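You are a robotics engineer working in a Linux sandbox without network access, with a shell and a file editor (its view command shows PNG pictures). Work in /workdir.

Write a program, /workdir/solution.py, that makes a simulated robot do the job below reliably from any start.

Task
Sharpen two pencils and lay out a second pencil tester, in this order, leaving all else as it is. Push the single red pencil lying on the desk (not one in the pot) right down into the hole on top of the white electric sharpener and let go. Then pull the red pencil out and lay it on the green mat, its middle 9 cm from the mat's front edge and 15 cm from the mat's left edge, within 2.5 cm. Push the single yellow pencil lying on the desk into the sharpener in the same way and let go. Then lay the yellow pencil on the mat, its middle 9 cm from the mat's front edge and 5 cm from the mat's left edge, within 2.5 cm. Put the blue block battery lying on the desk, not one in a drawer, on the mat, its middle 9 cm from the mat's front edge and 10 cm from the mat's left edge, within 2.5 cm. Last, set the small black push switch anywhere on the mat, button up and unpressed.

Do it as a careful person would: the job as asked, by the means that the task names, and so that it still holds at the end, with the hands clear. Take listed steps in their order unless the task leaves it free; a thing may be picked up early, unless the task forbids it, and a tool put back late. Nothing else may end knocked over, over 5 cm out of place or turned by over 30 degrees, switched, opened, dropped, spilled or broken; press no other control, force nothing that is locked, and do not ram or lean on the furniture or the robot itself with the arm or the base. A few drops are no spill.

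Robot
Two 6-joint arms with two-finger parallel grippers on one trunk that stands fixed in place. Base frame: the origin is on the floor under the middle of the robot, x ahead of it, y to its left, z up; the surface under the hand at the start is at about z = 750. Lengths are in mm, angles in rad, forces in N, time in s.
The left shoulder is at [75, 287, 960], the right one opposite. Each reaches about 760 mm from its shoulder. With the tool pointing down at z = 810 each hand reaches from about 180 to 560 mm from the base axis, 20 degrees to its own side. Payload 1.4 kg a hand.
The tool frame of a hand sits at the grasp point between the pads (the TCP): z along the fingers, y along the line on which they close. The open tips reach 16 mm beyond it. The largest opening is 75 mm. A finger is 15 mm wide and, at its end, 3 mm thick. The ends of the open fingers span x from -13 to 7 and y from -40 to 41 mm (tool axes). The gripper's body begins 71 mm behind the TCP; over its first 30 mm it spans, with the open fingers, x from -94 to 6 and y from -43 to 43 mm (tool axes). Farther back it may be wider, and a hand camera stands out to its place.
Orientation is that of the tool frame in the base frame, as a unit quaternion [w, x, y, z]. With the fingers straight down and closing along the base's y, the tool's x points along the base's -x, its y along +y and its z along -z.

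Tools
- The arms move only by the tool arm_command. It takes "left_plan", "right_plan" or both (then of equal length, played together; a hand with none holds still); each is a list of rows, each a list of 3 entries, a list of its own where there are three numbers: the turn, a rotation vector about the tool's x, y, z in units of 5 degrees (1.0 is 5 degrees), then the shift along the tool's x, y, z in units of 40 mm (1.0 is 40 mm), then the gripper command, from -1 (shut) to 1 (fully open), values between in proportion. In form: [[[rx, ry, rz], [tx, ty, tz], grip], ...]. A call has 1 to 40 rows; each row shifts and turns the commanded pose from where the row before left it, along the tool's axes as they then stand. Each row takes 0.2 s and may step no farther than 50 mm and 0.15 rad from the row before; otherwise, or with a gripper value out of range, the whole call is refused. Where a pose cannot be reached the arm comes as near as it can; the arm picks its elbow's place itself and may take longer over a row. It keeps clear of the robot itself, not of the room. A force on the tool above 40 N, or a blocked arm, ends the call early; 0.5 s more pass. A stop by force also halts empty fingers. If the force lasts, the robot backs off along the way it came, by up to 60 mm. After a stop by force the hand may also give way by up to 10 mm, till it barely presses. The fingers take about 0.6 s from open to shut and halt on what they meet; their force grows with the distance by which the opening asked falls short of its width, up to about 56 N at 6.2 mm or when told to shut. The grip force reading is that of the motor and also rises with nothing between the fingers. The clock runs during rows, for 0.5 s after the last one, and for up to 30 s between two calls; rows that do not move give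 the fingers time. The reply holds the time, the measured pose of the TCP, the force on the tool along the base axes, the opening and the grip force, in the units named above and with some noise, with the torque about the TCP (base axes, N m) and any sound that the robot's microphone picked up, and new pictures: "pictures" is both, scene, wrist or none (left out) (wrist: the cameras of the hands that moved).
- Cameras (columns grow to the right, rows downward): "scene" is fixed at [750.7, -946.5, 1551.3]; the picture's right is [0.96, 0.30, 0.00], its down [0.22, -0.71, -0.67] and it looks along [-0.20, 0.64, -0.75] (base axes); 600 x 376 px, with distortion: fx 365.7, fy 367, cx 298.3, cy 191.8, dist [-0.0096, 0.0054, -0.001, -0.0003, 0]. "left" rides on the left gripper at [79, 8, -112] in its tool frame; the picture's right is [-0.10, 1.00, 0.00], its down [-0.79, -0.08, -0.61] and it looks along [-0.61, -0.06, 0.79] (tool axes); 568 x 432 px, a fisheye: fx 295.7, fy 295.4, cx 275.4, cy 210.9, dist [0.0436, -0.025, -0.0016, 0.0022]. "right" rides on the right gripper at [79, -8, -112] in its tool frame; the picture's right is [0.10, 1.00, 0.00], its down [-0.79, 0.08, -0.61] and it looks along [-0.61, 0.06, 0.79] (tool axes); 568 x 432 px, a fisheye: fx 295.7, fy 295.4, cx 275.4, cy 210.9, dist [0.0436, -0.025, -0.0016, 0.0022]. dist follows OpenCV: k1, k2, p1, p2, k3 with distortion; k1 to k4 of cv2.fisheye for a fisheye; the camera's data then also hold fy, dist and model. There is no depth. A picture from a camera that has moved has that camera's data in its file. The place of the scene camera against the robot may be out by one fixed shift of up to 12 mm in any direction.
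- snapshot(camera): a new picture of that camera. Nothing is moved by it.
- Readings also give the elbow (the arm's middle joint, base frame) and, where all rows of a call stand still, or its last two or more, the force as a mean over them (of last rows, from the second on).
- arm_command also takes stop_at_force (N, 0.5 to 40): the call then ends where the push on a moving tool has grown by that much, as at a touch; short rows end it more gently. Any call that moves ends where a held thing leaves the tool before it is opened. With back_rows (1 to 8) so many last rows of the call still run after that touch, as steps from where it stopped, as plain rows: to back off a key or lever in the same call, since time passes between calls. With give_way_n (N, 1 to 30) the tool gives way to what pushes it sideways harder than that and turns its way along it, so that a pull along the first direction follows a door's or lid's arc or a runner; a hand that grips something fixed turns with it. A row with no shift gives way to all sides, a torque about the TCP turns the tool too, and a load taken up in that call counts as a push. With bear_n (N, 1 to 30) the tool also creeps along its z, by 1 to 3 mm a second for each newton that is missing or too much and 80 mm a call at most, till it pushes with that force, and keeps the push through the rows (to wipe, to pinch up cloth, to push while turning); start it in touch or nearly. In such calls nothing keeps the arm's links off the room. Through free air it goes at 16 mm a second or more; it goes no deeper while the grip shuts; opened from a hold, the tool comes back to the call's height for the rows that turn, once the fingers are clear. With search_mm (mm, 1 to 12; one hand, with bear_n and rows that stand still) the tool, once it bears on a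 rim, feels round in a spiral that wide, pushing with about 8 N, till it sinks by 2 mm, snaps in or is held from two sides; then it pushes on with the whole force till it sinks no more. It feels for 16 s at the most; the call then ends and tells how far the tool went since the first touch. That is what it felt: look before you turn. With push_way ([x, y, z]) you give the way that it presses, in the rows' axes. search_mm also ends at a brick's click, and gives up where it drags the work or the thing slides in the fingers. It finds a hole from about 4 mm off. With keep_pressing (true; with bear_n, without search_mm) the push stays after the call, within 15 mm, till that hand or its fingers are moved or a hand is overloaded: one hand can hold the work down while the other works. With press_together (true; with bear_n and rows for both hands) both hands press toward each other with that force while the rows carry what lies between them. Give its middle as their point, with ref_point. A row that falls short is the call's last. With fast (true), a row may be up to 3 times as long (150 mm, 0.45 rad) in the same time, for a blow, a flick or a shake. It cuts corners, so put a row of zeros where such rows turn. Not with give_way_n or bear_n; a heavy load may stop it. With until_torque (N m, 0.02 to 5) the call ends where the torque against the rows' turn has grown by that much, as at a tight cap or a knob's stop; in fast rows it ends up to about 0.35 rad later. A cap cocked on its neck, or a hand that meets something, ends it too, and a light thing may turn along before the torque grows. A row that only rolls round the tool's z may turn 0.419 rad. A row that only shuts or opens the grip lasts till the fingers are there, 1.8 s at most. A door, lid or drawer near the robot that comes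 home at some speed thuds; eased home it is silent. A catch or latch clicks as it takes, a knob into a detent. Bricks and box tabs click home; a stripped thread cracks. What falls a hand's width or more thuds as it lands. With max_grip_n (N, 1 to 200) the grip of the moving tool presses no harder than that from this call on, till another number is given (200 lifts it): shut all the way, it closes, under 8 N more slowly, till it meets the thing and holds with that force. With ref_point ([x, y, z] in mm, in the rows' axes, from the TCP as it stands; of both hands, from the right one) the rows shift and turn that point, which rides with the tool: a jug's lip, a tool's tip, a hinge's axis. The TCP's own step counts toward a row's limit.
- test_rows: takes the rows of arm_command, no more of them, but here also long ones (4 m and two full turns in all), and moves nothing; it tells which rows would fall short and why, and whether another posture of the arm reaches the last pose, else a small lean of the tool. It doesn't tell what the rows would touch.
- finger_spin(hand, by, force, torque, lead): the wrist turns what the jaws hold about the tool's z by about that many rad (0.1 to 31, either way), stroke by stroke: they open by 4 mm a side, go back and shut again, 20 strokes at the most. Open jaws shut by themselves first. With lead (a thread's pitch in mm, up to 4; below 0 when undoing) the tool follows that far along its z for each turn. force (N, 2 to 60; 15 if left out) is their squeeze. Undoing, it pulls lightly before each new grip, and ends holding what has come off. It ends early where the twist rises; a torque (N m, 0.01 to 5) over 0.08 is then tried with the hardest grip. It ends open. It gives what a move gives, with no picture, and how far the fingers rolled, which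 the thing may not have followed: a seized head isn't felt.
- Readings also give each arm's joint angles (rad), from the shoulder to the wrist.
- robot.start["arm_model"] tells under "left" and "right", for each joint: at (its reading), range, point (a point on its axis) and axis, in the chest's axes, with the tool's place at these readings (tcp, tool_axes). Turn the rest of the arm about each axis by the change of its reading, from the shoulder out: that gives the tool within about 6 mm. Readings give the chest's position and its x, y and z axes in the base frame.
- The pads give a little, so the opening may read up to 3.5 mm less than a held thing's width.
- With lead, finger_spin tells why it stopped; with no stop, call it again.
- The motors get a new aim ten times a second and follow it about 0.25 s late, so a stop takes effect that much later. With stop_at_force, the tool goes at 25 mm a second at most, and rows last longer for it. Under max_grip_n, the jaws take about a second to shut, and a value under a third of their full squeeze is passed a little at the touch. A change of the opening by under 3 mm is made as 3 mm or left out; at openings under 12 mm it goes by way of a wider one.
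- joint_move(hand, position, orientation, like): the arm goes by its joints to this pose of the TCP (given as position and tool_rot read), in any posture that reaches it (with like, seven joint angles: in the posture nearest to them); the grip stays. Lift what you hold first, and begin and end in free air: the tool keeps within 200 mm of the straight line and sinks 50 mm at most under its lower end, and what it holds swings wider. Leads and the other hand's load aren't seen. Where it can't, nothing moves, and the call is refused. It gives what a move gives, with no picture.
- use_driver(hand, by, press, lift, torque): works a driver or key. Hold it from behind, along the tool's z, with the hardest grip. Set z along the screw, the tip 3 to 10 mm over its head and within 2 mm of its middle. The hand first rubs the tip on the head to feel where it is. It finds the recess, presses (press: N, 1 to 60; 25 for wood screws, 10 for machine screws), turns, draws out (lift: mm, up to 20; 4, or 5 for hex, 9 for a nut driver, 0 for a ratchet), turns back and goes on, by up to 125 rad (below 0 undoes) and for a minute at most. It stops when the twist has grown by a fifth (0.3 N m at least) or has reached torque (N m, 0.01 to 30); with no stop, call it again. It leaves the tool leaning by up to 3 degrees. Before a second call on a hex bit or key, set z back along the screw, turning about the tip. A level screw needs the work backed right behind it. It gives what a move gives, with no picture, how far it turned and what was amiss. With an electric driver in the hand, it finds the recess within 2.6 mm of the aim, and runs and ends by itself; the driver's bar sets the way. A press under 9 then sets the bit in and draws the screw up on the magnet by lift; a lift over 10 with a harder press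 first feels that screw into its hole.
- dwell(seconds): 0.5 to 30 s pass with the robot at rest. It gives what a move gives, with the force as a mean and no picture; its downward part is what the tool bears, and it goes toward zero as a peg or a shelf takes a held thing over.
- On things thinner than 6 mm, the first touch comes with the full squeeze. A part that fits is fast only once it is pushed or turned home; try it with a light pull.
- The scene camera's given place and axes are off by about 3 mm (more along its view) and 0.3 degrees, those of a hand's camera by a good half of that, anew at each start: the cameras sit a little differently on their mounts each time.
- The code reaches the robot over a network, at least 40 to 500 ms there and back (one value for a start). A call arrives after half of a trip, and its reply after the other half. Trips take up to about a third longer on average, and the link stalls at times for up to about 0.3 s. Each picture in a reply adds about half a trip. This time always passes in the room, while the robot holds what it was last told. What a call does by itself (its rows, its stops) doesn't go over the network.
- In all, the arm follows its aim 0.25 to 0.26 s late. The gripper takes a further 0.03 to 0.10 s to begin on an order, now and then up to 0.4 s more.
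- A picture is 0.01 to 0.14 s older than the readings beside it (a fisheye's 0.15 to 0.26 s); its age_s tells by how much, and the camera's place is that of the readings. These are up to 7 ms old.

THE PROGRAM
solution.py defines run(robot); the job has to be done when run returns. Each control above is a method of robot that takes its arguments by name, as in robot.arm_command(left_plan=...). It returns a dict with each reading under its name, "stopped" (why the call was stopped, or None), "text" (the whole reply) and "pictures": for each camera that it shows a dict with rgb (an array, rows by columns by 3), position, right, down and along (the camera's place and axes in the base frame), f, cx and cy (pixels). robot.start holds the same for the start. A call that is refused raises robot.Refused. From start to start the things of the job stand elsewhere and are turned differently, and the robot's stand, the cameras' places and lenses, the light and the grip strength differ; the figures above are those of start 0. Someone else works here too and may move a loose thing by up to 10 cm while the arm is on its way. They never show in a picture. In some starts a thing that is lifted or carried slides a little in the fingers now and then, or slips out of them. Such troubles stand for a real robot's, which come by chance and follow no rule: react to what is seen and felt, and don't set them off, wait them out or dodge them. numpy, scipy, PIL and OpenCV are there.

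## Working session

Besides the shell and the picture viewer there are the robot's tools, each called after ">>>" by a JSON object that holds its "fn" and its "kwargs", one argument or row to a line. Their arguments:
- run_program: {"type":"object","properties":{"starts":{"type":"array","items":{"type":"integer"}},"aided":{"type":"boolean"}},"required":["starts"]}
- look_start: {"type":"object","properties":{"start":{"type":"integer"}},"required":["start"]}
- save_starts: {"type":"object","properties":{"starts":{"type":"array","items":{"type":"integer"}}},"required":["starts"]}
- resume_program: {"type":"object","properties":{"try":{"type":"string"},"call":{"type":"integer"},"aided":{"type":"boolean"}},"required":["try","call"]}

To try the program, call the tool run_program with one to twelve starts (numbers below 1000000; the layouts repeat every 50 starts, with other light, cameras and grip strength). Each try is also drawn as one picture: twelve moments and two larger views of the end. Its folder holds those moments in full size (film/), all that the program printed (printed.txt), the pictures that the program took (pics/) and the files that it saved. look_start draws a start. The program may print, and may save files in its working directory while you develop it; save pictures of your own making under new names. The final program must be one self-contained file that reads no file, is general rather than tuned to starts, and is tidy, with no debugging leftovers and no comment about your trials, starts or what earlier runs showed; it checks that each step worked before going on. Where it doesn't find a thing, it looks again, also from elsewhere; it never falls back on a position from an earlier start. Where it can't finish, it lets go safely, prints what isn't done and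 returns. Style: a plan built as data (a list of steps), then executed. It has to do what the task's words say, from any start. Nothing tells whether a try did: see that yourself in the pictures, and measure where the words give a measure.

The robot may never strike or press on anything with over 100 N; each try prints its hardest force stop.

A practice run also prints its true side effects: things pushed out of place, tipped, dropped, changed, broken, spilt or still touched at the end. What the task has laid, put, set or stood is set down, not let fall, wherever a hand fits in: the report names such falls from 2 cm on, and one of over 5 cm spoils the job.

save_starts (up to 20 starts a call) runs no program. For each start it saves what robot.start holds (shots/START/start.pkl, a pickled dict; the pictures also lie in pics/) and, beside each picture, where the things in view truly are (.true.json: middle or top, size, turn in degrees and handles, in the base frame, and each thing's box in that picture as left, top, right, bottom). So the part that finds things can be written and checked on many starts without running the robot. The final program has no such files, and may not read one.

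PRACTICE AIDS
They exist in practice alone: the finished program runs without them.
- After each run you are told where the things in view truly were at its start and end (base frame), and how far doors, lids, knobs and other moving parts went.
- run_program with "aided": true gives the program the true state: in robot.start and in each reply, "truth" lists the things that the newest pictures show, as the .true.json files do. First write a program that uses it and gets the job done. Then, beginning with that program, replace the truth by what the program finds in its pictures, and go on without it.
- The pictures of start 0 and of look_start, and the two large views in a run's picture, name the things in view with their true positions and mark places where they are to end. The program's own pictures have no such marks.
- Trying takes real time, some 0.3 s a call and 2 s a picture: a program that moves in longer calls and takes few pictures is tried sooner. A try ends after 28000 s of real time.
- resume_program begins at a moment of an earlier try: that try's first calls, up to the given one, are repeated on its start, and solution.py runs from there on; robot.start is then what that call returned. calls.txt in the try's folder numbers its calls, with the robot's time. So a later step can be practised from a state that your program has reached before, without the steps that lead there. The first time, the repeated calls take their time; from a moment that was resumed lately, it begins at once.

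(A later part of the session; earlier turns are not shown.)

```bash
cd /workdir && wc -l src/*.py && cat src/a_base.py src/b_view.py src/d_arm.py
```

```text
  101 src/a_base.py
  183 src/b_view.py
   31 src/c0_mat.py
  137 src/c1_find.py
  213 src/d_arm.py
  120 src/e_room.py
  128 src/f_grip.py
  543 src/g_job.py
 1456 total
import itertools
from typing import NamedTuple

import cv2
import numpy as np
from scipy import ndimage
from scipy.optimize import least_squares
from scipy.spatial.transform import Rotation

DESK_Z, MAT_Z = 750.0, 753.0
MAT_DEPTH, MAT_WIDTH, MAT_GRID, MAT_BORDER = 450.0, 600.0, 50.0, 10.0
HOLE_Z, HOLE_DEPTH = 847.0, 37.0
WOOD_TINT = np.array([0.18, 0.0, -0.32])
UP = np.array([0.0, 0.0, 1.0])


class Trouble(Exception):
    """A step did not work out."""


# ---------------------------------------------------------------- geometry

def unit(v):
    return v / (np.linalg.norm(v, axis=-1, keepdims=True) + 1e-12)


def turn(vector):
    return cv2.Rodrigues(np.asarray(vector, float))[0]


def turn_of(matrix):
    return Rotation.from_matrix(matrix).as_rotvec()


def level(angle):
    """The level unit vector with this bearing."""
    return np.array([np.cos(angle), np.sin(angle), 0.0])


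def bearing(v):
    return np.arctan2(v[1], v[0])


def wrap(angle):
    return (angle + np.pi) % (2 * np.pi) - np.pi


def pose(rotation, position):
    frame = np.eye(4)
    frame[:3, :3], frame[:3, 3] = rotation, position
    return frame


def apply(frame, points):
    return np.asarray(points, float) @ frame[:3, :3].T + frame[:3, 3]


def undo(frame, points):
    return (np.asarray(points, float) - frame[:3, 3]) @ frame[:3, :3]


def shifted(frame, by):
    return pose(frame[:3, :3], frame[:3, 3] + by)


def raised(frame, by):
    return shifted(frame, by * UP)


def turned(frame, vector):
    """A frame turned about its own axes."""
    return frame @ pose(turn(vector), 0)


def pose_with(rotation, tool_point, place):
    """The tool pose of this rotation that brings a point of the tool to a place."""
    return pose(rotation, place - rotation @ tool_point)


def frame_along(axis, toward, origin):
    """A frame with its x along an axis and its z as nearly as possible toward a direction."""
    x = unit(axis)
    z = unit(toward - (toward @ x) * x)
    return pose(np.c_[x, np.cross(z, x), z], origin)


def between(a, b, part):
    return pose(a[:3, :3] @ turn(part * turn_of(a[:3, :3].T @ b[:3, :3])),
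                a[:3, 3] + part * (b[:3, 3] - a[:3, 3]))


def difference(a, b):
    """Shift and turn from pose a to pose b, in base axes."""
    return b[:3, 3] - a[:3, 3], turn_of(b[:3, :3] @ a[:3, :3].T)


def box_distance(points, low, high):
    out = np.maximum(np.subtract(low, points), np.subtract(points, high))
    return np.linalg.norm(np.maximum(out, 0), axis=-1) + np.minimum(out.max(-1), 0)


# ---------------------------------------------------------------- pictures

def sample(image, pixels):
    return ndimage.map_coordinates(image, [pixels[..., 1], pixels[..., 0]], order=1, mode="nearest")


def hsv_of(rgb):
    """Hue in degrees, saturation and value from 0 to 1."""
    return cv2.split(cv2.cvtColor(rgb.astype(np.float32) / 255, cv2.COLOR_RGB2HSV))


class View:
    """A picture with its lens and the best known pose of its camera."""

    def __init__(self, picture):
        self.rgb = np.ascontiguousarray(picture["rgb"])
        self.fisheye = picture.get("model") == "fisheye"
        self.focal = np.array([picture["f"], picture.get("fy", picture["f"])])
        self.centre = np.array([picture["cx"], picture["cy"]])
        self.dist = np.array(picture.get("dist", np.zeros(5)), float)
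        u, _, vt = np.linalg.svd(np.array([picture["right"], picture["down"], picture["along"]]).T)
        self.pose = pose(u @ vt, picture["position"])
        hue, sat, val = hsv_of(self.rgb)
        wood = self.rgb[(hue > 12) & (hue < 55) & (sat > 0.15) & (val > 0.25)]
        self.cast = np.log(np.median(wood, axis=0) + 8) - WOOD_TINT if len(wood) > 2000 else np.full(3, 4.7)

    def _stretch(self, square):
        """The lens's radial factor at a squared angle (fisheye) or squared tangent."""
        terms = self.dist[::-1] if self.fisheye else self.dist[[4, 1, 0]]
        return np.polyval([*terms, 1.0], square)

    def own_rays(self, pixels):
        flat = (np.asarray(pixels, float) - self.centre) / self.focal
        seen = np.linalg.norm(flat, axis=-1, keepdims=True) + 1e-9
        true = seen
        for _ in range(5):
            true = seen / self._stretch(true ** 2)
        angle = true if self.fisheye else np.arctan(true)
        return np.concatenate([flat / seen * np.sin(angle), np.cos(angle)], axis=-1)

    def rays(self, pixels):
        return self.own_rays(pixels) @ self.pose[:3, :3].T

    def on_level(self, pixels, z):
        rays = self.rays(pixels)
        return self.pose[:3, 3] + rays * (self.pose[2, 3] - z) / np.maximum(-rays[..., 2:], 0.02)

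    def project(self, points):
        own = undo(self.pose, points)
        side = np.linalg.norm(own[..., :2], axis=-1, keepdims=True) + 1e-9
        angle = np.minimum(np.arctan2(side, own[..., 2:]), 1.4 if self.fisheye else 1.1)
        true = angle if self.fisheye else np.tan(angle)
        return own[..., :2] / side * true * self._stretch(true ** 2) * self.focal + self.centre

    def colours(self, points):
        """The picture's colours at a grid of points, black outside it."""
        pixels = self.project(points).astype(np.float32)
        return cv2.remap(self.rgb, pixels, None, cv2.INTER_LINEAR).astype(np.float32)

    def log_colours(self, points):
        """The same as logarithms, balanced so that the desk's wood has its usual tint."""
        return np.log(self.colours(points) + 8) - self.cast


# ---------------------------------------------------------------- the mat

def mat_marks(view):
    """Pixels and normals of the mat's outline against the wood, and of its yellow grid lines."""
    hue, sat, val = hsv_of(cv2.GaussianBlur(view.rgb, (0, 0), 0.8))
    green = ((hue > 95) & (hue < 185) & (sat > 0.45) & (val > 0.14)).astype(np.uint8)
    green = cv2.morphologyEx(green, cv2.MORPH_CLOSE, np.ones((3, 3), np.uint8))
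    green = cv2.morphologyEx(green, cv2.MORPH_OPEN, np.ones((5, 5), np.uint8))
    outlines = [c[:, 0] for c in cv2.findContours(green, cv2.RETR_EXTERNAL, cv2.CHAIN_APPROX_NONE)[0]
                if cv2.contourArea(c) > 300]
    if not outlines:
        return None
    r, g, b = cv2.split(view.rgb.astype(np.float32))

    edge = np.vstack(outlines)[::2].astype(float)
    slope = np.gradient(cv2.GaussianBlur(green.astype(np.float32), (0, 0), 2.5))
    outward = -unit(np.stack([sample(slope[1], edge), sample(slope[0], edge)], axis=1))
    wood = ((hue > 12) & (hue < 55) & (sat > 0.15) & (val > 0.17)).astype(np.float32)
    keep = np.all([sample(wood, edge + k * outward) > 0.9 for k in (4, 6, 8)], axis=0)
    keep &= np.all((edge > 4) & (edge < np.array(green.shape[::-1]) - 5), axis=1)
    edge, outward = edge[keep], outward[keep]
    across = edge[:, None] + outward[:, None] * np.arange(-4, 4.1, 0.5)[:, None]
    profile = sample(cv2.GaussianBlur(g - r, (0, 0), 0.6), across)
    inside = (profile - profile[:, -1:]) / (profile[:, :3].mean(1, keepdims=True) - profile[:, -1:] + 1e-6)
    edge += outward * (np.clip(inside, 0, 1).sum(1, keepdims=True) / 2 - 4.25)

    yellow = (r - b) / (cv2.GaussianBlur(g, (0, 0), 3) + 10)
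    dx, dy, xx, yy, xy = (ndimage.gaussian_filter(yellow, 1.3, order=order)
                          for order in ((0, 1), (1, 0), (0, 2), (2, 0), (1, 1)))
    ridge = np.hypot((xx - yy) / 2, xy) - (xx + yy) / 2
    angle = np.arctan2(*(cv2.GaussianBlur(m * ridge, (0, 0), 2.5) for m in (-2 * xy, yy - xx))) / 2
    offset = (dx * np.cos(angle) + dy * np.sin(angle)) / (ridge + 1e-9)
    inner = cv2.erode(green, np.ones((9, 9), np.uint8)) > 0
    rows, cols = np.nonzero(inner & (abs(offset) < 0.55) & (ridge > 0.008))
    best = np.argsort(-ridge[rows, cols])[:3000]
    rows, cols = rows[best], cols[best]
    normal = np.stack([np.cos(angle[rows, cols]), np.sin(angle[rows, cols])], axis=1)
    return edge, outward, np.stack([cols, rows], axis=1) + normal * offset[rows, cols, None], normal


class LineMarks:
    """Bits of straight lines on the mat, as rays and planes of sight in the camera's axes."""

    def __init__(self, view, pixels, normals):
        self.rays = view.own_rays(pixels)
        self.planes = unit(np.cross(self.rays, view.own_rays(pixels + normals @ [[0, 1], [-1, 0]])))
        self.focal, self.index = view.focal[0], np.arange(len(pixels))
        self.axis = self.line = self.used = None

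    def match(self, camera, nearest_line, reach, skew):
        """Pair each mark with the nearest line of the mat, for a camera pose in the mat's frame."""
        planes, rays = self.planes @ camera[:3, :3].T, self.rays @ camera[:3, :3].T
        self.axis = (abs(planes[:, 0]) < abs(planes[:, 1])).astype(int)
        at = camera[self.axis, 3] + rays[self.index, self.axis] * camera[2, 3] / np.maximum(-rays[:, 2], 0.05)
        self.line = nearest_line(at, self.axis)
        self.used = (abs(at - self.line) < reach) & (abs(planes[self.index, 1 - self.axis]) < skew)

    def skews(self, camera):
        return (self.planes @ camera[:3, :3].T)[self.index, 1 - self.axis][self.used]

    def gaps(self, camera):
        rays, away = self.rays @ camera[:3, :3].T, self.line - camera[self.axis, 3]
        gap = (rays[self.index, self.axis] * camera[2, 3] + rays[:, 2] * away) / np.hypot(camera[2, 3], away)
        return self.focal * gap[self.used]

    def support(self, camera, pixels):
        """How many marks fit lines of the one and of the other direction."""
        return np.bincount(self.axis[self.used][abs(self.gaps(camera)) < pixels], minlength=2)


def nearest_edge(at, axis):
    span = np.array([MAT_DEPTH, -MAT_WIDTH])[axis]
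    return np.where(at / span > 0.5, span, 0.0)


def nearest_grid_line(at, axis):
    first = np.array([MAT_BORDER, -MAT_BORDER])[axis]
    return first + MAT_GRID * np.round((at - first) / MAT_GRID)


def damped(residuals, scale):
    return 0.5 * np.sign(residuals) * np.sqrt(np.log1p((residuals / scale) ** 2))


def fit_to_mat(view, mat, rough):
    """The camera's pose as the mat's outline and grid give it, or None where too little of them shows.

    The mat's frame has its origin at the front left corner, x toward the back and y to the left.
    A rough first guess needs two edges in view, since the grid alone repeats.
    """
    marks = mat_marks(view)
    if marks is None or len(marks[2]) < 200:
        return None
    edges, grid = LineMarks(view, *marks[:2]), LineMarks(view, *marks[2:])
    guess, spread = np.linalg.inv(mat) @ view.pose, np.repeat([14, 0.07] if rough else [4, 0.02], 3)

    def camera(x):
        return pose(turn(x[3:]) @ guess[:3, :3], guess[:3, 3] + x[:3])

    def misfit(x, scale, by_direction):
        at = camera(x)
        lines = damped(grid.skews(at), 0.05) if by_direction else damped(grid.gaps(at), scale)
        return np.r_[damped(edges.gaps(at), scale), lines, x / spread]

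    x = np.zeros(6)
    stages = [(8, True, 70), (3, True, 20), (3, False, 20), (1.5, False, 20), (0.7, False, 10)]
    for scale, by_direction, reach in stages if rough else stages[1:]:
        edges.match(camera(x), nearest_edge, reach, 0.25)
        grid.match(camera(x), nearest_grid_line, MAT_GRID, 0.25 if by_direction else 0.12)
        fit = least_squares(misfit, x, x_scale=spread, max_nfev=15, args=(scale, by_direction))
        x = fit.x
    doubt = np.sqrt(np.diag(np.linalg.inv(fit.jac.T @ fit.jac)))
    lines = grid.support(camera(x), 1.0)
    sound = lines.min() > 60 and lines.sum() > 0.55 * grid.used.sum() and np.all(abs(x) < 3.5 * spread)
    if not sound or (rough and edges.support(camera(x), 1.5).min() < 12):
        return None
    return mat @ camera(x), doubt


# ---------------------------------------------------------------- the arms

FINGERTIP = np.array([0.0, 0.0, 16.0])
FULL_OPENING = 75.0
DOWN = turn([0, np.pi, 0])
FRICTION_LAG = np.radians([0.22, 0.45, 0.35, 0.3, 0.3, 0.15])

# How far the real arm may differ from its readings: joint zeros, base shift and turn,
# tool shift and turn, link lengths, and the sag of the three pitch joints.
ERROR_SPREAD = np.r_[[0.06] * 6, [14.0, 14.0, 7.0], [0.015] * 3, [1.2] * 3, [0.004] * 3, [1.5] * 3, [0.01] * 3]


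class Arm:
    """One arm: its kinematics, what pictures have taught about its errors, and its moves."""

    def __init__(self, robot, side, readings):
        self.robot, self.side, self.readings = robot, side, readings
        model, real = robot.start["arm_model"][side], [0, 1, 3, 4, 5, 6]
        chest = np.array(robot.start["chest position"])
        points, q = np.array(model["point"])[real] + chest, np.array(model["at"])[real]
        self.range, self.sign = np.array(model["range"])[real], model["axis"][0][2]
        self.base = np.r_[points[0, :2], points[1, 2]]
        heading = turn(UP * self.sign * q[0])
        flat = (points - self.base) @ heading
        hand = np.array([np.sin(q[1:4].sum()), 0, np.cos(q[1:4].sum())])
        upper, fore = flat[2] - flat[1], flat[3] - flat[2]
        self.shoulder, self.bend = flat[1, 0], q[1] + q[2] - np.arctan2(fore[0], fore[2])
        self.links = np.array([np.linalg.norm(upper), np.linalg.norm(fore), (flat[4] - flat[3]) @ hand])
        wrist = self.base + heading @ (flat[3] + self.links[2] * hand)
        self.tool = np.array(model["tool_axes"]) @ (model["tcp"] + chest - wrist)

        self.home = self.inverse(pose(DOWN, [250, np.sign(self.base[1]) * 340, 1010]))
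        self.mount = np.linalg.inv(self.read_pose()) @ View(robot.start["pictures"][side]).pose
        self.errors, self.sightings = np.zeros(len(ERROR_SPREAD)), []
        self.aim, self.opening, self.load = self.joints(), self.width(), ()

    # -- readings

    def read_pose(self):
        w, x, y, z = self.readings[self.side + "_tool_rot"]
        return pose(Rotation.from_quat([x, y, z, w]).as_matrix(), self.readings[self.side + "_position"])

    def joints(self):
        q = self.inverse(self.read_pose())
        read = np.array(self.readings[self.side + "_joint angles"])[[0, 1, 3, 4, 5, 6]]
        return read if q is None or abs(q - read).max() > 0.01 else q

    def width(self):
        return self.readings[self.side + "_gripper_width"]

    # -- kinematics

    def chain(self, q, stretch=0.0):
        """Shoulder, elbow, wrist pitch and wrist centre, and the tool's pose."""
        pitch = np.array([q[1], q[1] + q[2] - self.bend, q[1] + q[2] + q[3]])
        out = level(self.sign * q[0])
        links = (self.links + stretch)[:, None] * (np.outer(np.sin(pitch), out) + np.outer(np.cos(pitch), UP))
        points = self.base + np.cumsum([self.shoulder * out, *links], axis=0)
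        rotation = (turn(UP * self.sign * q[0]) @ turn([0, pitch[2], 0])
                    @ turn([self.sign * (q[4] - np.pi / 2), 0, 0]) @ turn(UP * self.sign * q[5]))
        return points, pose(rotation, points[3] + rotation @ self.tool)

    def inverse(self, tool):
        wrist = apply(tool, -self.tool) - self.base
        heading = bearing(wrist)
        m = turn(-UP * heading) @ tool[:3, :3]
        pitch = np.arctan2(m[0, 2], m[2, 2])
        upper, fore, hand = self.links
        out = np.hypot(*wrist[:2]) - self.shoulder - hand * np.sin(pitch)
        up = wrist[2] - hand * np.cos(pitch)
        cosine = (out ** 2 + up ** 2 - upper ** 2 - fore ** 2) / (2 * upper * fore)
        if abs(cosine) > 1:
            return None
        elbow = np.arccos(cosine)
        lift = np.arctan2(out, up) - np.arctan2(fore * np.sin(elbow), upper + fore * cosine)
        return np.array([self.sign * heading, lift, elbow + self.bend, wrap(pitch - lift - elbow - self.bend),
                         np.pi / 2 - self.sign * np.arcsin(np.clip(m[1, 2], -1, 1)),
                         self.sign * np.arctan2(m[1, 0], m[1, 1])])

    def slack(self, q):
        """The angle left to the nearest joint limit or to a straight elbow."""
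        if q is None:
            return -1.0
        return min((q - self.range[:, 0]).min(), (self.range[:, 1] - q).min(), q[2] - self.bend - 0.25)

    def true_pose(self, q=None, errors=None):
        q, e = self.joints() if q is None else q, self.errors if errors is None else errors
        reach = np.sin([q[1], q[1] + q[2] - self.bend, q[1] + q[2] + q[3]])
        load = np.array([[0.5, 0.35, 0.15], [0, 0.7, 0.3], [0, 0, 1]]) @ reach
        tool = self.chain(q + e[:6] + np.r_[0, e[21:] * load, 0, 0], e[18:21])[1]
        base = pose_with(turn(e[9:12]), self.base, self.base + e[6:9])
        return base @ tool @ pose(turn(e[15:18]), e[12:15])

    def rough_joints(self, tool):
        q = self.inverse(shifted(tool, -self.errors[6:9]))
        return None if q is None else q - self.errors[:6]

    def joints_for(self, tool):
        """The joint readings at which the tool truly has this pose, or None."""
        q = self.rough_joints(tool)
        q = self.joints() if q is None else q
        for _ in range(5):
            shift, twist = difference(self.true_pose(q), tool)
            if np.linalg.norm(shift) + 300 * np.linalg.norm(twist) < 0.15:
                break
            nominal = self.chain(q)[1]
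            q = self.inverse(pose(turn(twist) @ nominal[:3, :3], nominal[:3, 3] + shift))
            if q is None:
                return None
        return q

    def learn(self, camera, doubt):
        """Fit the arm's errors to all camera poses that the mat has given."""
        now = self.joints()
        self.sightings = [old for old in self.sightings if abs(old[0] - now).max() > 0.12][-20:]
        self.sightings.append((now, camera, np.hypot(doubt, np.repeat([0.7, 0.002], 3))))

        def misfit(errors):
            gaps = [np.concatenate(difference(self.true_pose(q, errors) @ self.mount, seen)) / sigma
                    for q, seen, sigma in self.sightings]
            return np.r_[np.ravel(gaps), errors / ERROR_SPREAD]

        self.errors = least_squares(misfit, self.errors, x_scale=ERROR_SPREAD, loss="soft_l1", f_scale=2.0,
                                    max_nfev=8).x

    # -- moves

    def play(self, aims, step=30.0, rest=1):
        """Send the aim through these joint vectors."""
        poses = [self.chain(self.aim)[1]]
        for a, b in zip([self.aim, *aims], aims):
            for count in range(1, 200):
                part = [self.chain(q)[1] for q in np.linspace(a, b, count + 1)]
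                gaps = [difference(*pair) for pair in zip(part, part[1:])]
                if all(np.linalg.norm(s) <= step and np.linalg.norm(t) <= 0.12 for s, t in gaps):
                    break
            poses += part[1:]
        poses += poses[-1:] * rest
        grip = float(np.clip(2 * self.opening / FULL_OPENING - 1, -1, 1))
        rows = [[(turn_of(a[:3, :3].T @ b[:3, :3]) / np.radians(5)).tolist(),
                 (undo(a, b[:3, 3]) / 40).tolist(), grip] for a, b in zip(poses, poses[1:])]
        for first in range(0, len(rows), 40):
            reply = self.robot.arm_command(**{self.side + "_plan": rows[first:first + 40]})
            self.readings.update(reply)
            [print("      heard", l) for l in reply["text"].split("\n") if not l.startswith(("left_", "right_", "chest", "time", "truth")) and "allow a turn" not in l]  # DEV
            if reply["stopped"] or "out of reach" in reply["text"]:
                self.retake_aim()
                raise Trouble(f"the {self.side} arm was stopped: {reply['stopped'] or 'out of reach'}")
        self.aim = np.array(aims[-1]) if aims else self.aim

    def retake_aim(self):
        """After a stop the commanded pose is unknown: set it to the pose that the arm is in."""
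        self.aim = self.joints()
        try:
            self.readings.update(self.robot.joint_move(
                hand=self.side, position=list(self.readings[self.side + "_position"]),
                orientation=list(self.readings[self.side + "_tool_rot"]),
                like=list(self.readings[self.side + "_joint angles"])))
            print("retaken", np.degrees(self.joints() - self.aim).round(2))  # DEV
        except self.robot.Refused as refusal:
            print("The aim was not set anew:", refusal)

    def set_opening(self, opening):
        self.opening = opening
        self.play([], rest=2)

    def relax(self):
        """Stop pressing on whatever the tool touches."""
        self.play([self.joints()], rest=0)

    def follow(self, path, step=30.0):
        """Move the joints along a path, leading each by what its friction holds back."""
        now = self.joints()
        lead, aims = self.aim - now, []
        for a, b in zip([now, *path], path):
            way = np.sign(b - a)
            ahead = way * np.clip(way * lead, FRICTION_LAG, 4 * FRICTION_LAG)
            lead = np.where(abs(b - a) > 0.0012, ahead, 0.8 * lead)
            aims.append(np.clip(b + lead, self.range[:, 0] + 0.01, self.range[:, 1] - 0.01))
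        self.play(aims, step)

    def glide(self, goal, step=20.0):
        """Move the tool in a straight line."""
        start = self.true_pose()
        shift, twist = difference(start, goal)
        count = int(max(np.linalg.norm(shift) / step, np.linalg.norm(twist) / 0.1)) + 1
        path = [self.joints_for(between(start, goal, (k + 1) / count)) for k in range(count)]
        if any(self.slack(q) < 0 for q in path):
            raise Trouble("a pose is out of reach")
        self.follow(path, step + 10)

    def settle(self, goal, point=FINGERTIP, within=(1.0, 1.0, 1.5), tries=6):
        """Correct the pose until a point of the tool is as near to its place as asked, axis by axis."""
        for _ in range(tries):
            now = self.true_pose()
            miss = apply(goal, point) - apply(now, point)
            if np.all(abs(miss) < within) and np.linalg.norm(difference(now, goal)[1]) < 0.02:
                return
            self.glide(goal)

    def press_down(self, goal, overshoots=(3, 6, 9)):
        """Go gently down to a pose and on until the tool sinks no more; gives its height over the pose."""
        height = np.inf
        for beyond in overshoots:
            self.glide(raised(goal, -beyond), step=5)
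            before, height = height, self.true_pose()[2, 3] - goal[2, 3]
            print("      press", beyond, difference(goal, self.true_pose())[0].round(1), self.readings[self.side + "_wrist_force"])  # DEV
            if before - height < 1.2:
                break
        self.relax()
        return height
```

```bash
cd /workdir && cat src/e_room.py src/f_grip.py
```

```text
# ---------------------------------------------------------------- room to move

# Balls (x, y, z, radius) that cover a finger, y counted from its pad, and the rest of the hand.
FINGER_BALLS = np.array([[2, 0, 9, 8], [-5, -4, -9, 17], [-15, -6, -33, 29], [-3, 16, -55, 16],
                         [-46, 2, -56, 26], [-87, 15, -62, 15]], float)
HAND_BALLS = np.array([[-71, 22, -84, 26], [-71, -22, -84, 26], [-18, 20, -86, 24], [-18, -20, -86, 24],
                       [-44, 0, -125, 42], [40, 0, -114, 15], [84, 0, -121, 24]], float)
BEAM = ([-80, -425, 790], [162, 425, 860])
MAST_PLACE, MAST_RADIUS = np.array([-45.0, 0.0]), 45.0
# In the mat's frame: the back of the desk with cabinet and lamp, and the glassware on the left.
KEEP_OUT = [([235, -2000, -100], [2000, 2000, 2000]), ([-120, 465, -100], [2000, 2000, 200])]
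SAFE_SLACK = 0.1


def arm_balls(arm, q, opening, load, errors):
    """Balls over the hand, its load and the wrist, and balls over the two long links."""
    shoulder, elbow, pitch, wrist = arm.chain(q + errors[:6])[0] + errors[6:9]
    tool = arm.true_pose(q, errors)
    fingers = (FINGER_BALLS + [0, opening / 2, 0, 0])[:, None] * [[1, 1, 1, 1], [1, -1, 1, 1]]
    hand = np.vstack([*fingers, HAND_BALLS, *load])
    outward = unit(np.cross(wrist - pitch, level(arm.sign * q[0] + np.pi / 2)))
    joints = [[*wrist, 45], [*(wrist + 55 * outward), 40], [*pitch, 48]]
    links = [[*(a + part * (b - a)), 48] for a, b in ((shoulder, elbow), (elbow, pitch))
             for part in (0, 0.25, 0.5, 0.75)]
    return np.vstack([np.c_[apply(tool, hand[:, :3]), hand[:, 3]], joints]), np.array(links)


def ball_gap(a, b):
    return (np.linalg.norm(a[:, None, :3] - b[None, :, :3], axis=2) - a[:, None, 3] - b[None, :, 3]).min()


def sight_gap(eye, target, balls):
    """How far the balls stay from a line of sight."""
    return ball_gap(np.c_[np.linspace(eye, target + 30 * unit(eye - target), 14), np.zeros(14)], balls)


class Room:
    """What an arm has to keep clear of, and ways round it."""

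    def __init__(self, mat, arms):
        self.mat, self.arms, self.places = mat, arms, {}
        self.hole = self.standing = None
        self.troubled = []
        self.dice = np.random.default_rng(0)

    def other(self, arm):
        return next(a for a in self.arms if a is not arm)

    def ground(self, point):
        """The height of the mat or desk under a point."""
        x, y, _ = undo(self.mat, point)
        return MAT_Z if 0 < x < MAT_DEPTH and -MAT_WIDTH < y < 0 else DESK_Z

    def balls_of(self, arm):
        """Balls over an arm and what it holds, and over a pencil that stands in the sharpener."""
        balls = [*arm_balls(arm, arm.joints(), arm.opening, arm.load, arm.errors)]
        if self.standing:
            balls.append(np.c_[self.hole + np.outer(np.arange(10, 120, 20), UP), np.zeros(6)])
        return np.vstack(balls)

    def clearance(self, arm, q, opening, load=(), others=None, floor=None):
        """The least gap between the arm and anything else; with no floor, fingers may come down to the desk."""
        hand, links = arm_balls(arm, q, opening, load, arm.errors)
        at, radius = hand[:, :3], hand[:, 3]
        gaps = [box_distance(undo(self.mat, at), *box) for box in KEEP_OUT]
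        # The robot guards its body by its readings, so the hand has to clear it by those as well.
        for own in (at - arm.errors[6:9], arm_balls(arm, q, opening, load, 0 * arm.errors)[0][:, :3]):
            gaps += [box_distance(own, *BEAM), np.linalg.norm(own[:, :2] - MAST_PLACE, axis=1) - MAST_RADIUS]
        if self.hole is None:
            gaps.append(at[:, 2] - HOLE_Z)
        else:
            out = np.linalg.norm(at[:, :2] - self.hole[:2], axis=1)
            gaps += [box_distance(np.c_[out, at[:, 2]], [-99, 0], [58, HOLE_Z - 40]),
                     box_distance(np.c_[out, at[:, 2]], [-99, 0], [20, HOLE_Z - 16]) - 16]
        low = at[:, 2] - radius - floor if floor else (at[:, 2] - radius - MAT_Z - 20)[6:]
        least = min((np.min(gaps, axis=0) - radius).min(), low.min(), ball_gap(hand[:-3], links[:4]))
        return least if others is None else min(least, ball_gap(np.vstack([hand, links]), others) - 15)

    def way(self, arm, goal):
        """Joint vectors that lead to the goal through free air, or None."""
        others, start = self.balls_of(self.other(arm)), arm.joints()

        def gap(q):
            return self.clearance(arm, q, arm.opening, arm.load, others, MAT_Z + 35)

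        def free(a, b):
            steps = np.linspace(a, b, int(abs(b - a).max() / 0.08) + 3)[1:]
            return all(gap(q) > needed for q in self.dice.permutation(steps))

        needed = min(15, gap(start) - 1, gap(goal) - 1)
        if gap(goal) < 0:
            return None
        if free(start, goal):
            return [goal]
        for spread in np.linspace(0.1, 0.8, 250):
            via = (start + goal) / 2 + spread * self.dice.normal(size=6)
            if arm.slack(via) > SAFE_SLACK and gap(via) > 15 and free(start, via) and free(via, goal):
                return [via, goal]
        return None

    def viewpoints(self, arm, target, distance, elevation):
        """Bearings and postures from which the hand's camera sees the target above its fingers, the best first."""
        found, now, others = [], arm.joints(), self.balls_of(self.other(arm))
        for side, up, far, roll in itertools.product(
                np.radians(np.arange(0, 360, 15)), np.radians(elevation + np.array([-12, 0, 15])),
                distance * np.array([1, 1.25, 1.55, 1.9]), np.radians(np.arange(0, 360, 45))):
            back = np.cos(up) * level(side) + np.sin(up) * UP
            under = unit(np.cross(back, np.cross(level(side), UP)))
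            rotation = np.c_[under, np.cross(-back, under), -back] @ turn(UP * roll) @ turn([0, 0.3, 0])
            eye = target + far * back
            q = arm.rough_joints(pose_with(rotation, arm.mount[:3, 3], eye))
            if arm.slack(q) > 2 * SAFE_SLACK:
                cost = 2 * far / distance + abs(up - np.radians(elevation)) + 0.15 * abs(q - now).max()
                found.append((cost + 0.5 * max(0, 0.5 - arm.slack(q)), side, eye, q))
        for _, side, eye, q in sorted(found, key=lambda entry: entry[0]):
            if (sight_gap(eye, target, others) > 8
                    and self.clearance(arm, q, FULL_OPENING, (), others, MAT_Z + 50) > 15):
                yield side, q


# ---------------------------------------------------------------- choosing a grip

LIFT, BACK_OFF, PLAY = 75.0, 35.0, 14.0


class Grip(NamedTuple):
    """An arm's hold on a thing (the tool's pose in the thing's frame), and the frame that it is taken from."""
    thing: Thing
    arm: Arm
    hold: np.ndarray
    source: np.ndarray


def upright(place):
    return place[2, 0] < -0.7


def backed(tool, by):
    return shifted(tool, -by * tool[:3, 2])


def resting(tool, opening, ground):
    """The tool's pose, raised as far as the corners of its fingertips need to stay above the ground."""
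    corners = [FINGERTIP + [x, y * (opening / 2 + 3), 0] for x in (-6, 6) for y in (-1, 1)]
    return raised(tool, max(0, ground - apply(tool, corners)[:, 2].min()))


def postures(place, hold):
    """The tool's pose at a place, and the poses by which it comes and goes."""
    tool = place @ hold
    if upright(place):
        return [tool, raised(tool, LIFT), backed(tool, BACK_OFF), raised(tool, LIFT / 2)]
    return [backed(tool, part * LIFT) for part in (0, 1, 1 / 3, 2 / 3)]


def holds(thing, depth):
    """Ways to hold a thing across its width with the fingertips so far past its middle, and their costs."""
    alongs = [(0.02 * abs(80 - far), thing.length / 2 - far) for far in (80, 68, 95, 112)] if thing.pencil else [(0, 0)]
    for (cost, along), flip, tilt in itertools.product(alongs, (0, np.pi), np.radians(np.arange(-32, 33, 8))):
        rotation = turn([0, -tilt, 0]) @ turn(UP * flip) @ DOWN
        yield cost + 2 * abs(tilt), pose_with(rotation, FINGERTIP, np.array([along, 0, -depth]))


def leaning(frame, cost, steps):
    """A lying thing's frame, and the same rolled by up to so many small steps, with their costs."""
    return [(cost + 0.85 * abs(k), turned(frame, [0.12 * k, 0, 0])) for k in range(-steps, steps + 1)]


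def loosely(thing, frame):
    """Frames near enough to a lying thing's own for the closing fingers to set it right."""
    return [place for k in range(-2, 3)
            for place in leaning(turned(frame, UP * k * 8 / thing.length), 1.5 * abs(k), 2)]


def all_round(frame):
    """A pencil's frame in every roll about its axis."""
    return [(0.0, turned(frame, [roll, 0, 0])) for roll in np.radians(np.arange(0, 360, 10))]


def crowding(room, thing, place, hold):
    """The cost of a thing and the open fingers round it coming near the other things that lie about."""
    half = (thing.width + PLAY) / 2
    fingers = [[x, way * (half + thick), z] for way in (1, -1) for x in (-8, 0, 8)
               for thick, z in ((0, 16), (3, 16), (5, 8), (8, -2))]
    points = np.vstack([apply(place @ hold, fingers), apply(place, np.linspace(-thing.tip, thing.tip, 20))])
    gap = np.inf
    for other, frame in room.places.items():
        if other not in (thing, HOLE):
            corner = np.array([other.length, other.width, other.height]) / 2
            gap = min(gap, box_distance(undo(frame, points), -corner, corner).min())
    return 0.8 * max(0, 4 - gap)


def ill_luck(room, arm, tool):
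    """The cost of a pose near those that have led to trouble before."""
    gaps = [difference(tool, old) for other, old in room.troubled if other is arm]
    return sum(0.8 for shift, twist in gaps if np.linalg.norm(shift) < 20 and np.linalg.norm(twist) < 0.13)


def within_reach(arm, hold, places):
    """The places that an arm can reach with this hold, the easiest first."""
    found = []
    for cost, place in places:
        if arm.slack(arm.rough_joints(place @ hold)) > SAFE_SLACK:
            slack = min(arm.slack(arm.rough_joints(tool)) for tool in postures(place, hold)[:3])
            if slack > SAFE_SLACK:
                across = upright(place) * max(0, 0.6 + np.sign(arm.base[1]) * (place @ hold)[1, 2])
                found.append((cost + 4 * max(0, 0.5 - slack) + 2 * across, place))
    return sorted(found, key=lambda entry: entry[0])


def best_place(room, thing, arm, hold, places):
    """Of places within reach, the cost and frame of the best one at which the hand has room."""
    best = np.inf, None
    for cost, place in places:
        if cost >= best[0]:
            break
        cost += crowding(room, thing, place, hold) + ill_luck(room, arm, place @ hold)
        joints = [arm.joints_for(tool) for tool in postures(place, hold)] if cost < best[0] else [None]
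        if min(map(arm.slack, joints)) > SAFE_SLACK / 2:
            gap = min(room.clearance(arm, q, thing.width + PLAY) for q in joints)
            cost += 0.15 * max(0, 18 - gap)
            if gap > 3 and cost < best[0]:
                best = cost, place
    return best


def choose_grip(room, thing, source, targets):
    """The easiest grip that takes a thing from where it is to one of the targets, or None."""
    sources, depth = (all_round(source), 6.0) if upright(source) else (loosely(thing, source), thing.height / 2)
    options = []
    for arm, (cost, hold) in itertools.product(room.arms, holds(thing, depth)):
        starts = within_reach(arm, hold, sources)
        ends = starts and within_reach(arm, hold, targets)
        if ends:
            options.append((cost + starts[0][0] + ends[0][0], cost, arm, hold, starts, ends))
    least, grip = np.inf, None
    for bound, cost, arm, hold, starts, ends in sorted(options, key=lambda entry: entry[0]):
        if bound >= least:
            break
        start_cost, start = best_place(room, thing, arm, hold, starts)
        cost += start_cost + best_place(room, thing, arm, hold, ends)[0]
        if cost < least:
            least, grip = cost, Grip(thing, arm, hold, start)
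    if grip: print("    grip", thing.name, grip.arm.side, "cost", round(least, 2), "z", grip.hold[:3, 2].round(2), "x", grip.hold[0, 0].round(1), "along", apply(grip.hold, FINGERTIP)[0].round(), np.degrees(grip.arm.joints_for(grip.source @ grip.hold)).round())  # DEV
    return grip
```

```bash
cd /workdir && sed -n 1,290p src/g_job.py
```

```text
# ---------------------------------------------------------------- looking about

LOOSE = (RED, YELLOW, BATTERY, SWITCH)
# Where the cameras are pointed in a search, and the part of the desk that is searched, in the mat's frame.
SEARCH = [(-100, -50), (-200, -100), (40, 130), (90, -130), (-100, -260), (-130, 170), (-260, 60), (-260, -260),
          (170, 60), (120, -340), (0, 300), (-100, -450)]
SEARCH_AREA = ([-340, -600, -200], [240, 420, 200])


class Lookout:
    """Moves the hands' cameras about and keeps track of where things are."""

    def __init__(self, robot):
        self.robot, self.readings = robot, dict(robot.start)
        self.arms = [Arm(robot, side, self.readings) for side in ("left", "right")]
        self.room, self.last_seen, self.sureness, self.glimpses = None, {}, {}, []

    def travel(self, arm, q):
        way = self.room.way(arm, q) if arm.slack(q) > 0 else None
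        if way is None:
            raise Trouble(f"the {arm.side} arm has no free way")
        arm.follow(way)

    def park(self, arm):
        if abs(arm.home - arm.joints()).max() > 0.1:
            if self.room.way(arm, arm.home) is None:
                self.travel(self.room.other(arm), self.room.other(arm).home)
            self.travel(arm, arm.home)

    def nearest_free_arm(self, point):
        """The nearer of the arms that hold nothing; the other one is parked."""
        arm = min((a for a in self.arms if not len(a.load)), key=lambda a: np.linalg.norm(a.base - point))
        self.park(self.room.other(arm))
        return arm

    def look(self, arm, picture=None):
        """A picture of the hand's camera; the mat in it keeps the arm's errors known."""
        view = View(picture or self.robot.snapshot(camera=arm.side)["pictures"][arm.side])
        view.pose = arm.true_pose() @ arm.mount
        fit = fit_to_mat(view, self.room.mat, rough=len(arm.sightings) < 2)
        print("      look", len(LOG), arm.side, round(self.readings["time"]), *((difference(view.pose, fit[0])[0].round(1), np.degrees(difference(view.pose, fit[0])[1]).round(1), fit[1][:3].round(1)) if fit else ["no fit"]))  # DEV
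        if fit:
            arm.learn(*fit)
            view.pose = arm.true_pose() @ arm.mount
        log(self, arm, view, fit)  # DEV
        return view

    def views_of(self, arm, target, distance, elevation, avoid=()):
        """Pictures of a point, each from a new side."""
        sides, arm.opening = list(avoid), FULL_OPENING
        for side, q in self.room.viewpoints(arm, target, distance, elevation):
            way = all(abs(np.sin(side - used)) > 0.6 for used in sides) and self.room.way(arm, q)
            if way:
                sides.append(side)
                arm.follow(way)
                yield self.look(arm)

    def survey(self):
        """Find the mat, learn both arms' errors from pictures of it, and find the sharpener."""
        if self.room is None:
            self.find_the_mat()
        corner = self.room.mat[:3, 3]
        for arm in sorted(self.arms, key=lambda a: -np.linalg.norm(a.base - corner)):
            self.park(self.room.other(arm))
            spots = apply(self.room.mat, [[0, -40, 0], [40, -10, 0]] + self.room.dice.normal(size=3) * [15, 15, 0])
            for view in itertools.chain(*(self.views_of(arm, spot, 270, 62) for spot in spots)):
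                if len(arm.sightings) >= 2:
                    self.notice_missing(view, corner)
                if len(arm.sightings) >= 4:
                    break
        if min(len(arm.sightings) for arm in self.arms) < 3:
            raise Trouble("the hands' cameras saw too little of the mat")
        self.find(HOLE)

    def find_the_mat(self):
        at_start = self.readings["time"] == self.robot.start["time"]
        pictures = self.robot.start["pictures"] if at_start else self.robot.snapshot(camera="scene")["pictures"]
        mat = find_mat(View(pictures["scene"]))
        if mat is None:
            for arm in self.arms:
                arm.follow([arm.home])
            raise Trouble("the mat is not in view")
        self.room = Room(mat, self.arms)
        for arm in self.arms:
            self.look(arm, pictures.get(arm.side))

    def notice(self, view, thing, near, reach, share=1.0):
        """Look for a thing round a point in a picture and note where it lies; True if it is there."""
        def search(point, within):
            ground = DESK_Z if thing is HOLE else self.room.ground(point)
            return locate(view, thing, pose(self.room.mat[:3, :3], [*point[:2], ground + thing.level]), within)

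        score, frame = search(near, reach)
        if score > thing.enough / 2 and self.room.ground(frame[:3, 3]) != self.room.ground(near):
            score, frame = search(frame[:3, 3], 6)
        print("      notice", thing.name, round(score, 2), undo(self.room.mat, frame[:3, 3]).round(1), round(np.degrees(bearing(frame[:3, 0]))), round(cone_evidence(view, thing, frame), 2) if thing.pencil else "")  # DEV
        if score < share * thing.enough or box_distance(undo(self.room.mat, frame[:3, 3]), *SEARCH_AREA) > 0:
            return False
        if thing is HOLE and not self.seen_from_elsewhere(view.pose[:3, 3], frame[:3, 3]):
            return False
        old = self.room.places.get(thing)
        still = old is not None and np.linalg.norm(old[:3, 3] - frame[:3, 3]) < 25
        forward = self.sureness.get(thing, 1.0) * (old[:3, 0] @ frame[:3, 0]) if still else 0.0
        if thing.pencil:
            forward += cone_evidence(view, thing, frame)
            if abs(forward) < 0.1:
                return False
            self.sureness[thing] = abs(forward)
        frame = turned(frame, UP * np.pi * (forward < 0))
        frame = shifted(frame, thing.pencil * CONE / 2 * frame[:3, 0])
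        self.room.places[thing] = raised(frame, thing.height / 2 - thing.level)
        if thing is HOLE:
            self.room.hole = frame[:3, 3]
        self.last_seen[thing] = frame[:3, 3]
        return True

    def seen_from_elsewhere(self, eye, hole):
        """Whether another view put the hole at the same point, as it does not for a lookalike at another height."""
        self.glimpses.append((eye, hole))
        self.last_seen[HOLE] = hole
        return any(np.linalg.norm(hole - point) < 10 and np.linalg.norm(eye - place) > 80
                   for place, point in self.glimpses)

    def notice_missing(self, view, near):
        for thing in (*LOOSE, HOLE):
            if thing not in self.room.places:
                self.notice(view, thing, near, 230)

    def find(self, thing):
        """A thing's frame; if that is not known, look from one place after another."""
        if thing not in self.room.places and thing is self.room.standing:
            self.notice_standing(thing, self.watch_hole(self.nearest_free_arm(self.find(HOLE)[:3, 3])))
        spots = [apply(self.room.mat, [x, y, 0]) for x, y in SEARCH]
        if thing in self.last_seen:
            spots = [self.last_seen[thing], *sorted(spots, key=lambda s: np.linalg.norm(s - self.last_seen[thing]))]
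        for spot in spots:
            if thing in self.room.places:
                break
            spot = np.r_[spot[:2], DESK_Z + thing.level]
            for view in itertools.islice(self.views_of(self.nearest_free_arm(spot), spot, 240, 65), 2):
                if self.notice(view, thing, spot, 230):
                    break
        if thing not in self.room.places:
            raise Trouble(f"the {thing.name} is nowhere to be seen")
        return self.room.places[thing]

    def lose(self, thing, why):
        """Forget where a thing is, so that it is looked for again."""
        self.room.places.pop(thing, None)
        raise Trouble(f"the {thing.name} {why}")

    # -- at the sharpener

    def ring_in(self, view):
        score, frame = locate(view, HOLE, pose(np.eye(3), self.room.hole), 14)
        print("      ring", round(score, 2), undo(self.room.mat, frame[:3, 3]).round(1))  # DEV
        return frame[:3, 3] if score > HOLE.enough else None

    def by_the_hole(self, view):
        """The view, its camera shifted so that it sees the hole just where that is taken to be."""
        ring = self.ring_in(view)
        if ring is not None:
            view.pose = shifted(view.pose, self.room.hole - ring)
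        return view

    def watch_hole(self, arm, avoid=()):
        """Pictures of the sharpener from up to two sides, which also give the hole's place anew."""
        views = list(itertools.islice(self.views_of(arm, self.room.hole + 30 * UP, 200, 36, avoid), 2))
        if not views:
            raise Trouble(f"the {arm.side} hand gets no view of the sharpener")
        rings = [ring for ring in map(self.ring_in, views) if ring is not None]
        if not rings:
            self.lose(HOLE, "is not where it was")
        self.room.hole = np.mean(rings, axis=0)
        return [self.by_the_hole(view) for view in views]

    def in_hole(self, thing):
        """The frame of a pencil that stands right down in the sharpener."""
        return frame_along(-UP, level(0), self.room.hole + (thing.length / 2 - HOLE_DEPTH) * UP)

    def standing_in(self, views, thing, expected):
        """The frame of a pencil in the sharpener, or None; near the bottom, the hole's depth gives its height."""
        seen = triangulate(views, thing.blunt_half(), expected, min(2, len(views)))
        print("      standing", None if seen is None else ((apply(seen, thing.tip) - self.room.hole).round(1), seen[:3, 0].round(2), undo(seen, self.room.hole).round(1)))  # DEV
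        if seen is None or np.linalg.norm(undo(seen, self.room.hole)[1:]) > 9:
            return None
        over = apply(seen, thing.tip)[2] - (HOLE_Z - HOLE_DEPTH)
        return shifted(seen, over * seen[:3, 0]) if over < 10 else seen

    def notice_standing(self, thing, views):
        """Note how a pencil stands in the sharpener, if it does."""
        seen = self.standing_in(views, thing, self.in_hole(thing))
        if seen is not None:
            self.room.places[thing] = seen

    def free_spots(self, near):
        """Points of the mat, in its frame, round which a picture shows nothing but mat; the nearest first."""
        middle = apply(self.room.mat, [60, -170, 0])
        xs, ys = np.arange(0.0, 200), np.arange(-400.0, 0)
        grid = ground_grid(self.room.mat, xs, ys)
        for view in self.views_of(self.nearest_free_arm(middle), middle, 240, 70):
            bare = cv2.morphologyEx(np.uint8(shades(view, grid, 1.0)["bare"] > 0.5), cv2.MORPH_CLOSE, np.ones((4, 4)))
            room = ndimage.distance_transform_edt(np.pad(bare, 1))[1:-1, 1:-1]
            spots = [(xs[i], ys[j]) for i, j in 20 * np.argwhere(room[::20, ::20] > 34)]
            if len(spots) > 3:
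                return sorted(spots, key=lambda spot: np.linalg.norm(apply(self.room.mat, [*spot, 0]) - near))
        raise Trouble("no free spot shows on the mat")


# ---------------------------------------------------------------- handling things

NEAR_ENOUGH = 14.0


class Job(Lookout):
    """The steps of the job; each of them goes on from whatever an earlier attempt has left."""

    def __init__(self, robot):
        super().__init__(robot)
        self.grip = self.spots = self.working_at = None

    def hand_to(self, arm, tool, waiting):
        """Bring a hand to the pose in which it waits before it goes on to work in the given one."""
        self.working_at = arm, tool
        self.park(self.room.other(arm))
        self.travel(arm, arm.joints_for(waiting))

    def lying_at(self, thing, x, y, yaw):
        """The frame of a thing that lies at a point of the mat's frame."""
        frame = self.room.mat @ pose(turn(UP * yaw), [x, y, 0])
        return raised(frame, self.room.ground(frame[:3, 3]) - MAT_Z + thing.height / 2)

    def hole_places(self, thing):
        return all_round(self.in_hole(thing))

    def desk_places(self, thing):
        return [(abs(np.sin(yaw)) + 0.002 * abs(y + 60) + (x < 0), self.lying_at(thing, x, y, yaw))
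                for x, y in ((85, -50), (85, -100), *itertools.product((-95, -150), (-60, 30, -150)))
                for yaw in np.radians(np.arange(0, 360, 30))]

    # -- taking hold

    def pick_up(self, thing, targets):
        """Take a thing with a grip that serves for one of the targets."""
        for _ in range(4):
            place = self.find(thing)
            grip = choose_grip(self.room, thing, place, targets)
            if grip is None:
                self.bring_within_reach(thing, targets)
            elif self.take(grip):
                return
        raise Trouble(f"the {thing.name} could not be taken")

    def bring_within_reach(self, thing, targets):
        """Lay a thing down where a hand can take it on to one of the targets."""
        for place in sorted(self.desk_places(thing), key=lambda entry: entry[0]):
            grip = choose_grip(self.room, thing, self.room.places[thing], [place])
            if (grip and not crowding(self.room, thing, place[1], grip.hold)
                    and choose_grip(self.room, thing, place[1], targets)):
                if self.take(grip):
                    self.put_down([place])
                return
        raise Trouble(f"no hand reaches the {thing.name}")

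    def take(self, grip):
        return self.pull_out(grip) if upright(grip.source) else self.take_lying(grip)

    def take_lying(self, grip):
        """Go down to a thing, checking on the way that it is still there; False if it has moved."""
        thing, arm, hold, source = grip
        planned, crowded = self.room.places[thing], crowding(self.room, thing, source, hold)
        tool = source @ hold
        arm.set_opening(thing.width + PLAY)
        self.hand_to(arm, tool, backed(tool, LIFT))
        for height, reach in ((LIFT, 20), (thing.height + 9, 10)):
            if height < LIFT:
                arm.glide(backed(tool, height))
            view = self.look(arm)
            if not self.notice(view, thing, self.room.places[thing][:3, 3], reach, 0.8):
                if not self.notice(view, thing, planned[:3, 3], 130):
                    self.lose(thing, "is not where it was")
            if height == LIFT:
                for other in set(LOOSE) - {thing}:
                    self.notice(view, other, planned[:3, 3], 90)
            source = self.room.places[thing] @ np.linalg.inv(planned) @ grip.source
            shift, twist = difference(tool, source @ hold)
            tool = source @ hold
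            if (np.linalg.norm(shift) + 50 * np.linalg.norm(twist) > 14
                    or crowding(self.room, thing, source, hold) > crowded + 2):
                arm.glide(backed(grip.source @ hold, LIFT))
```

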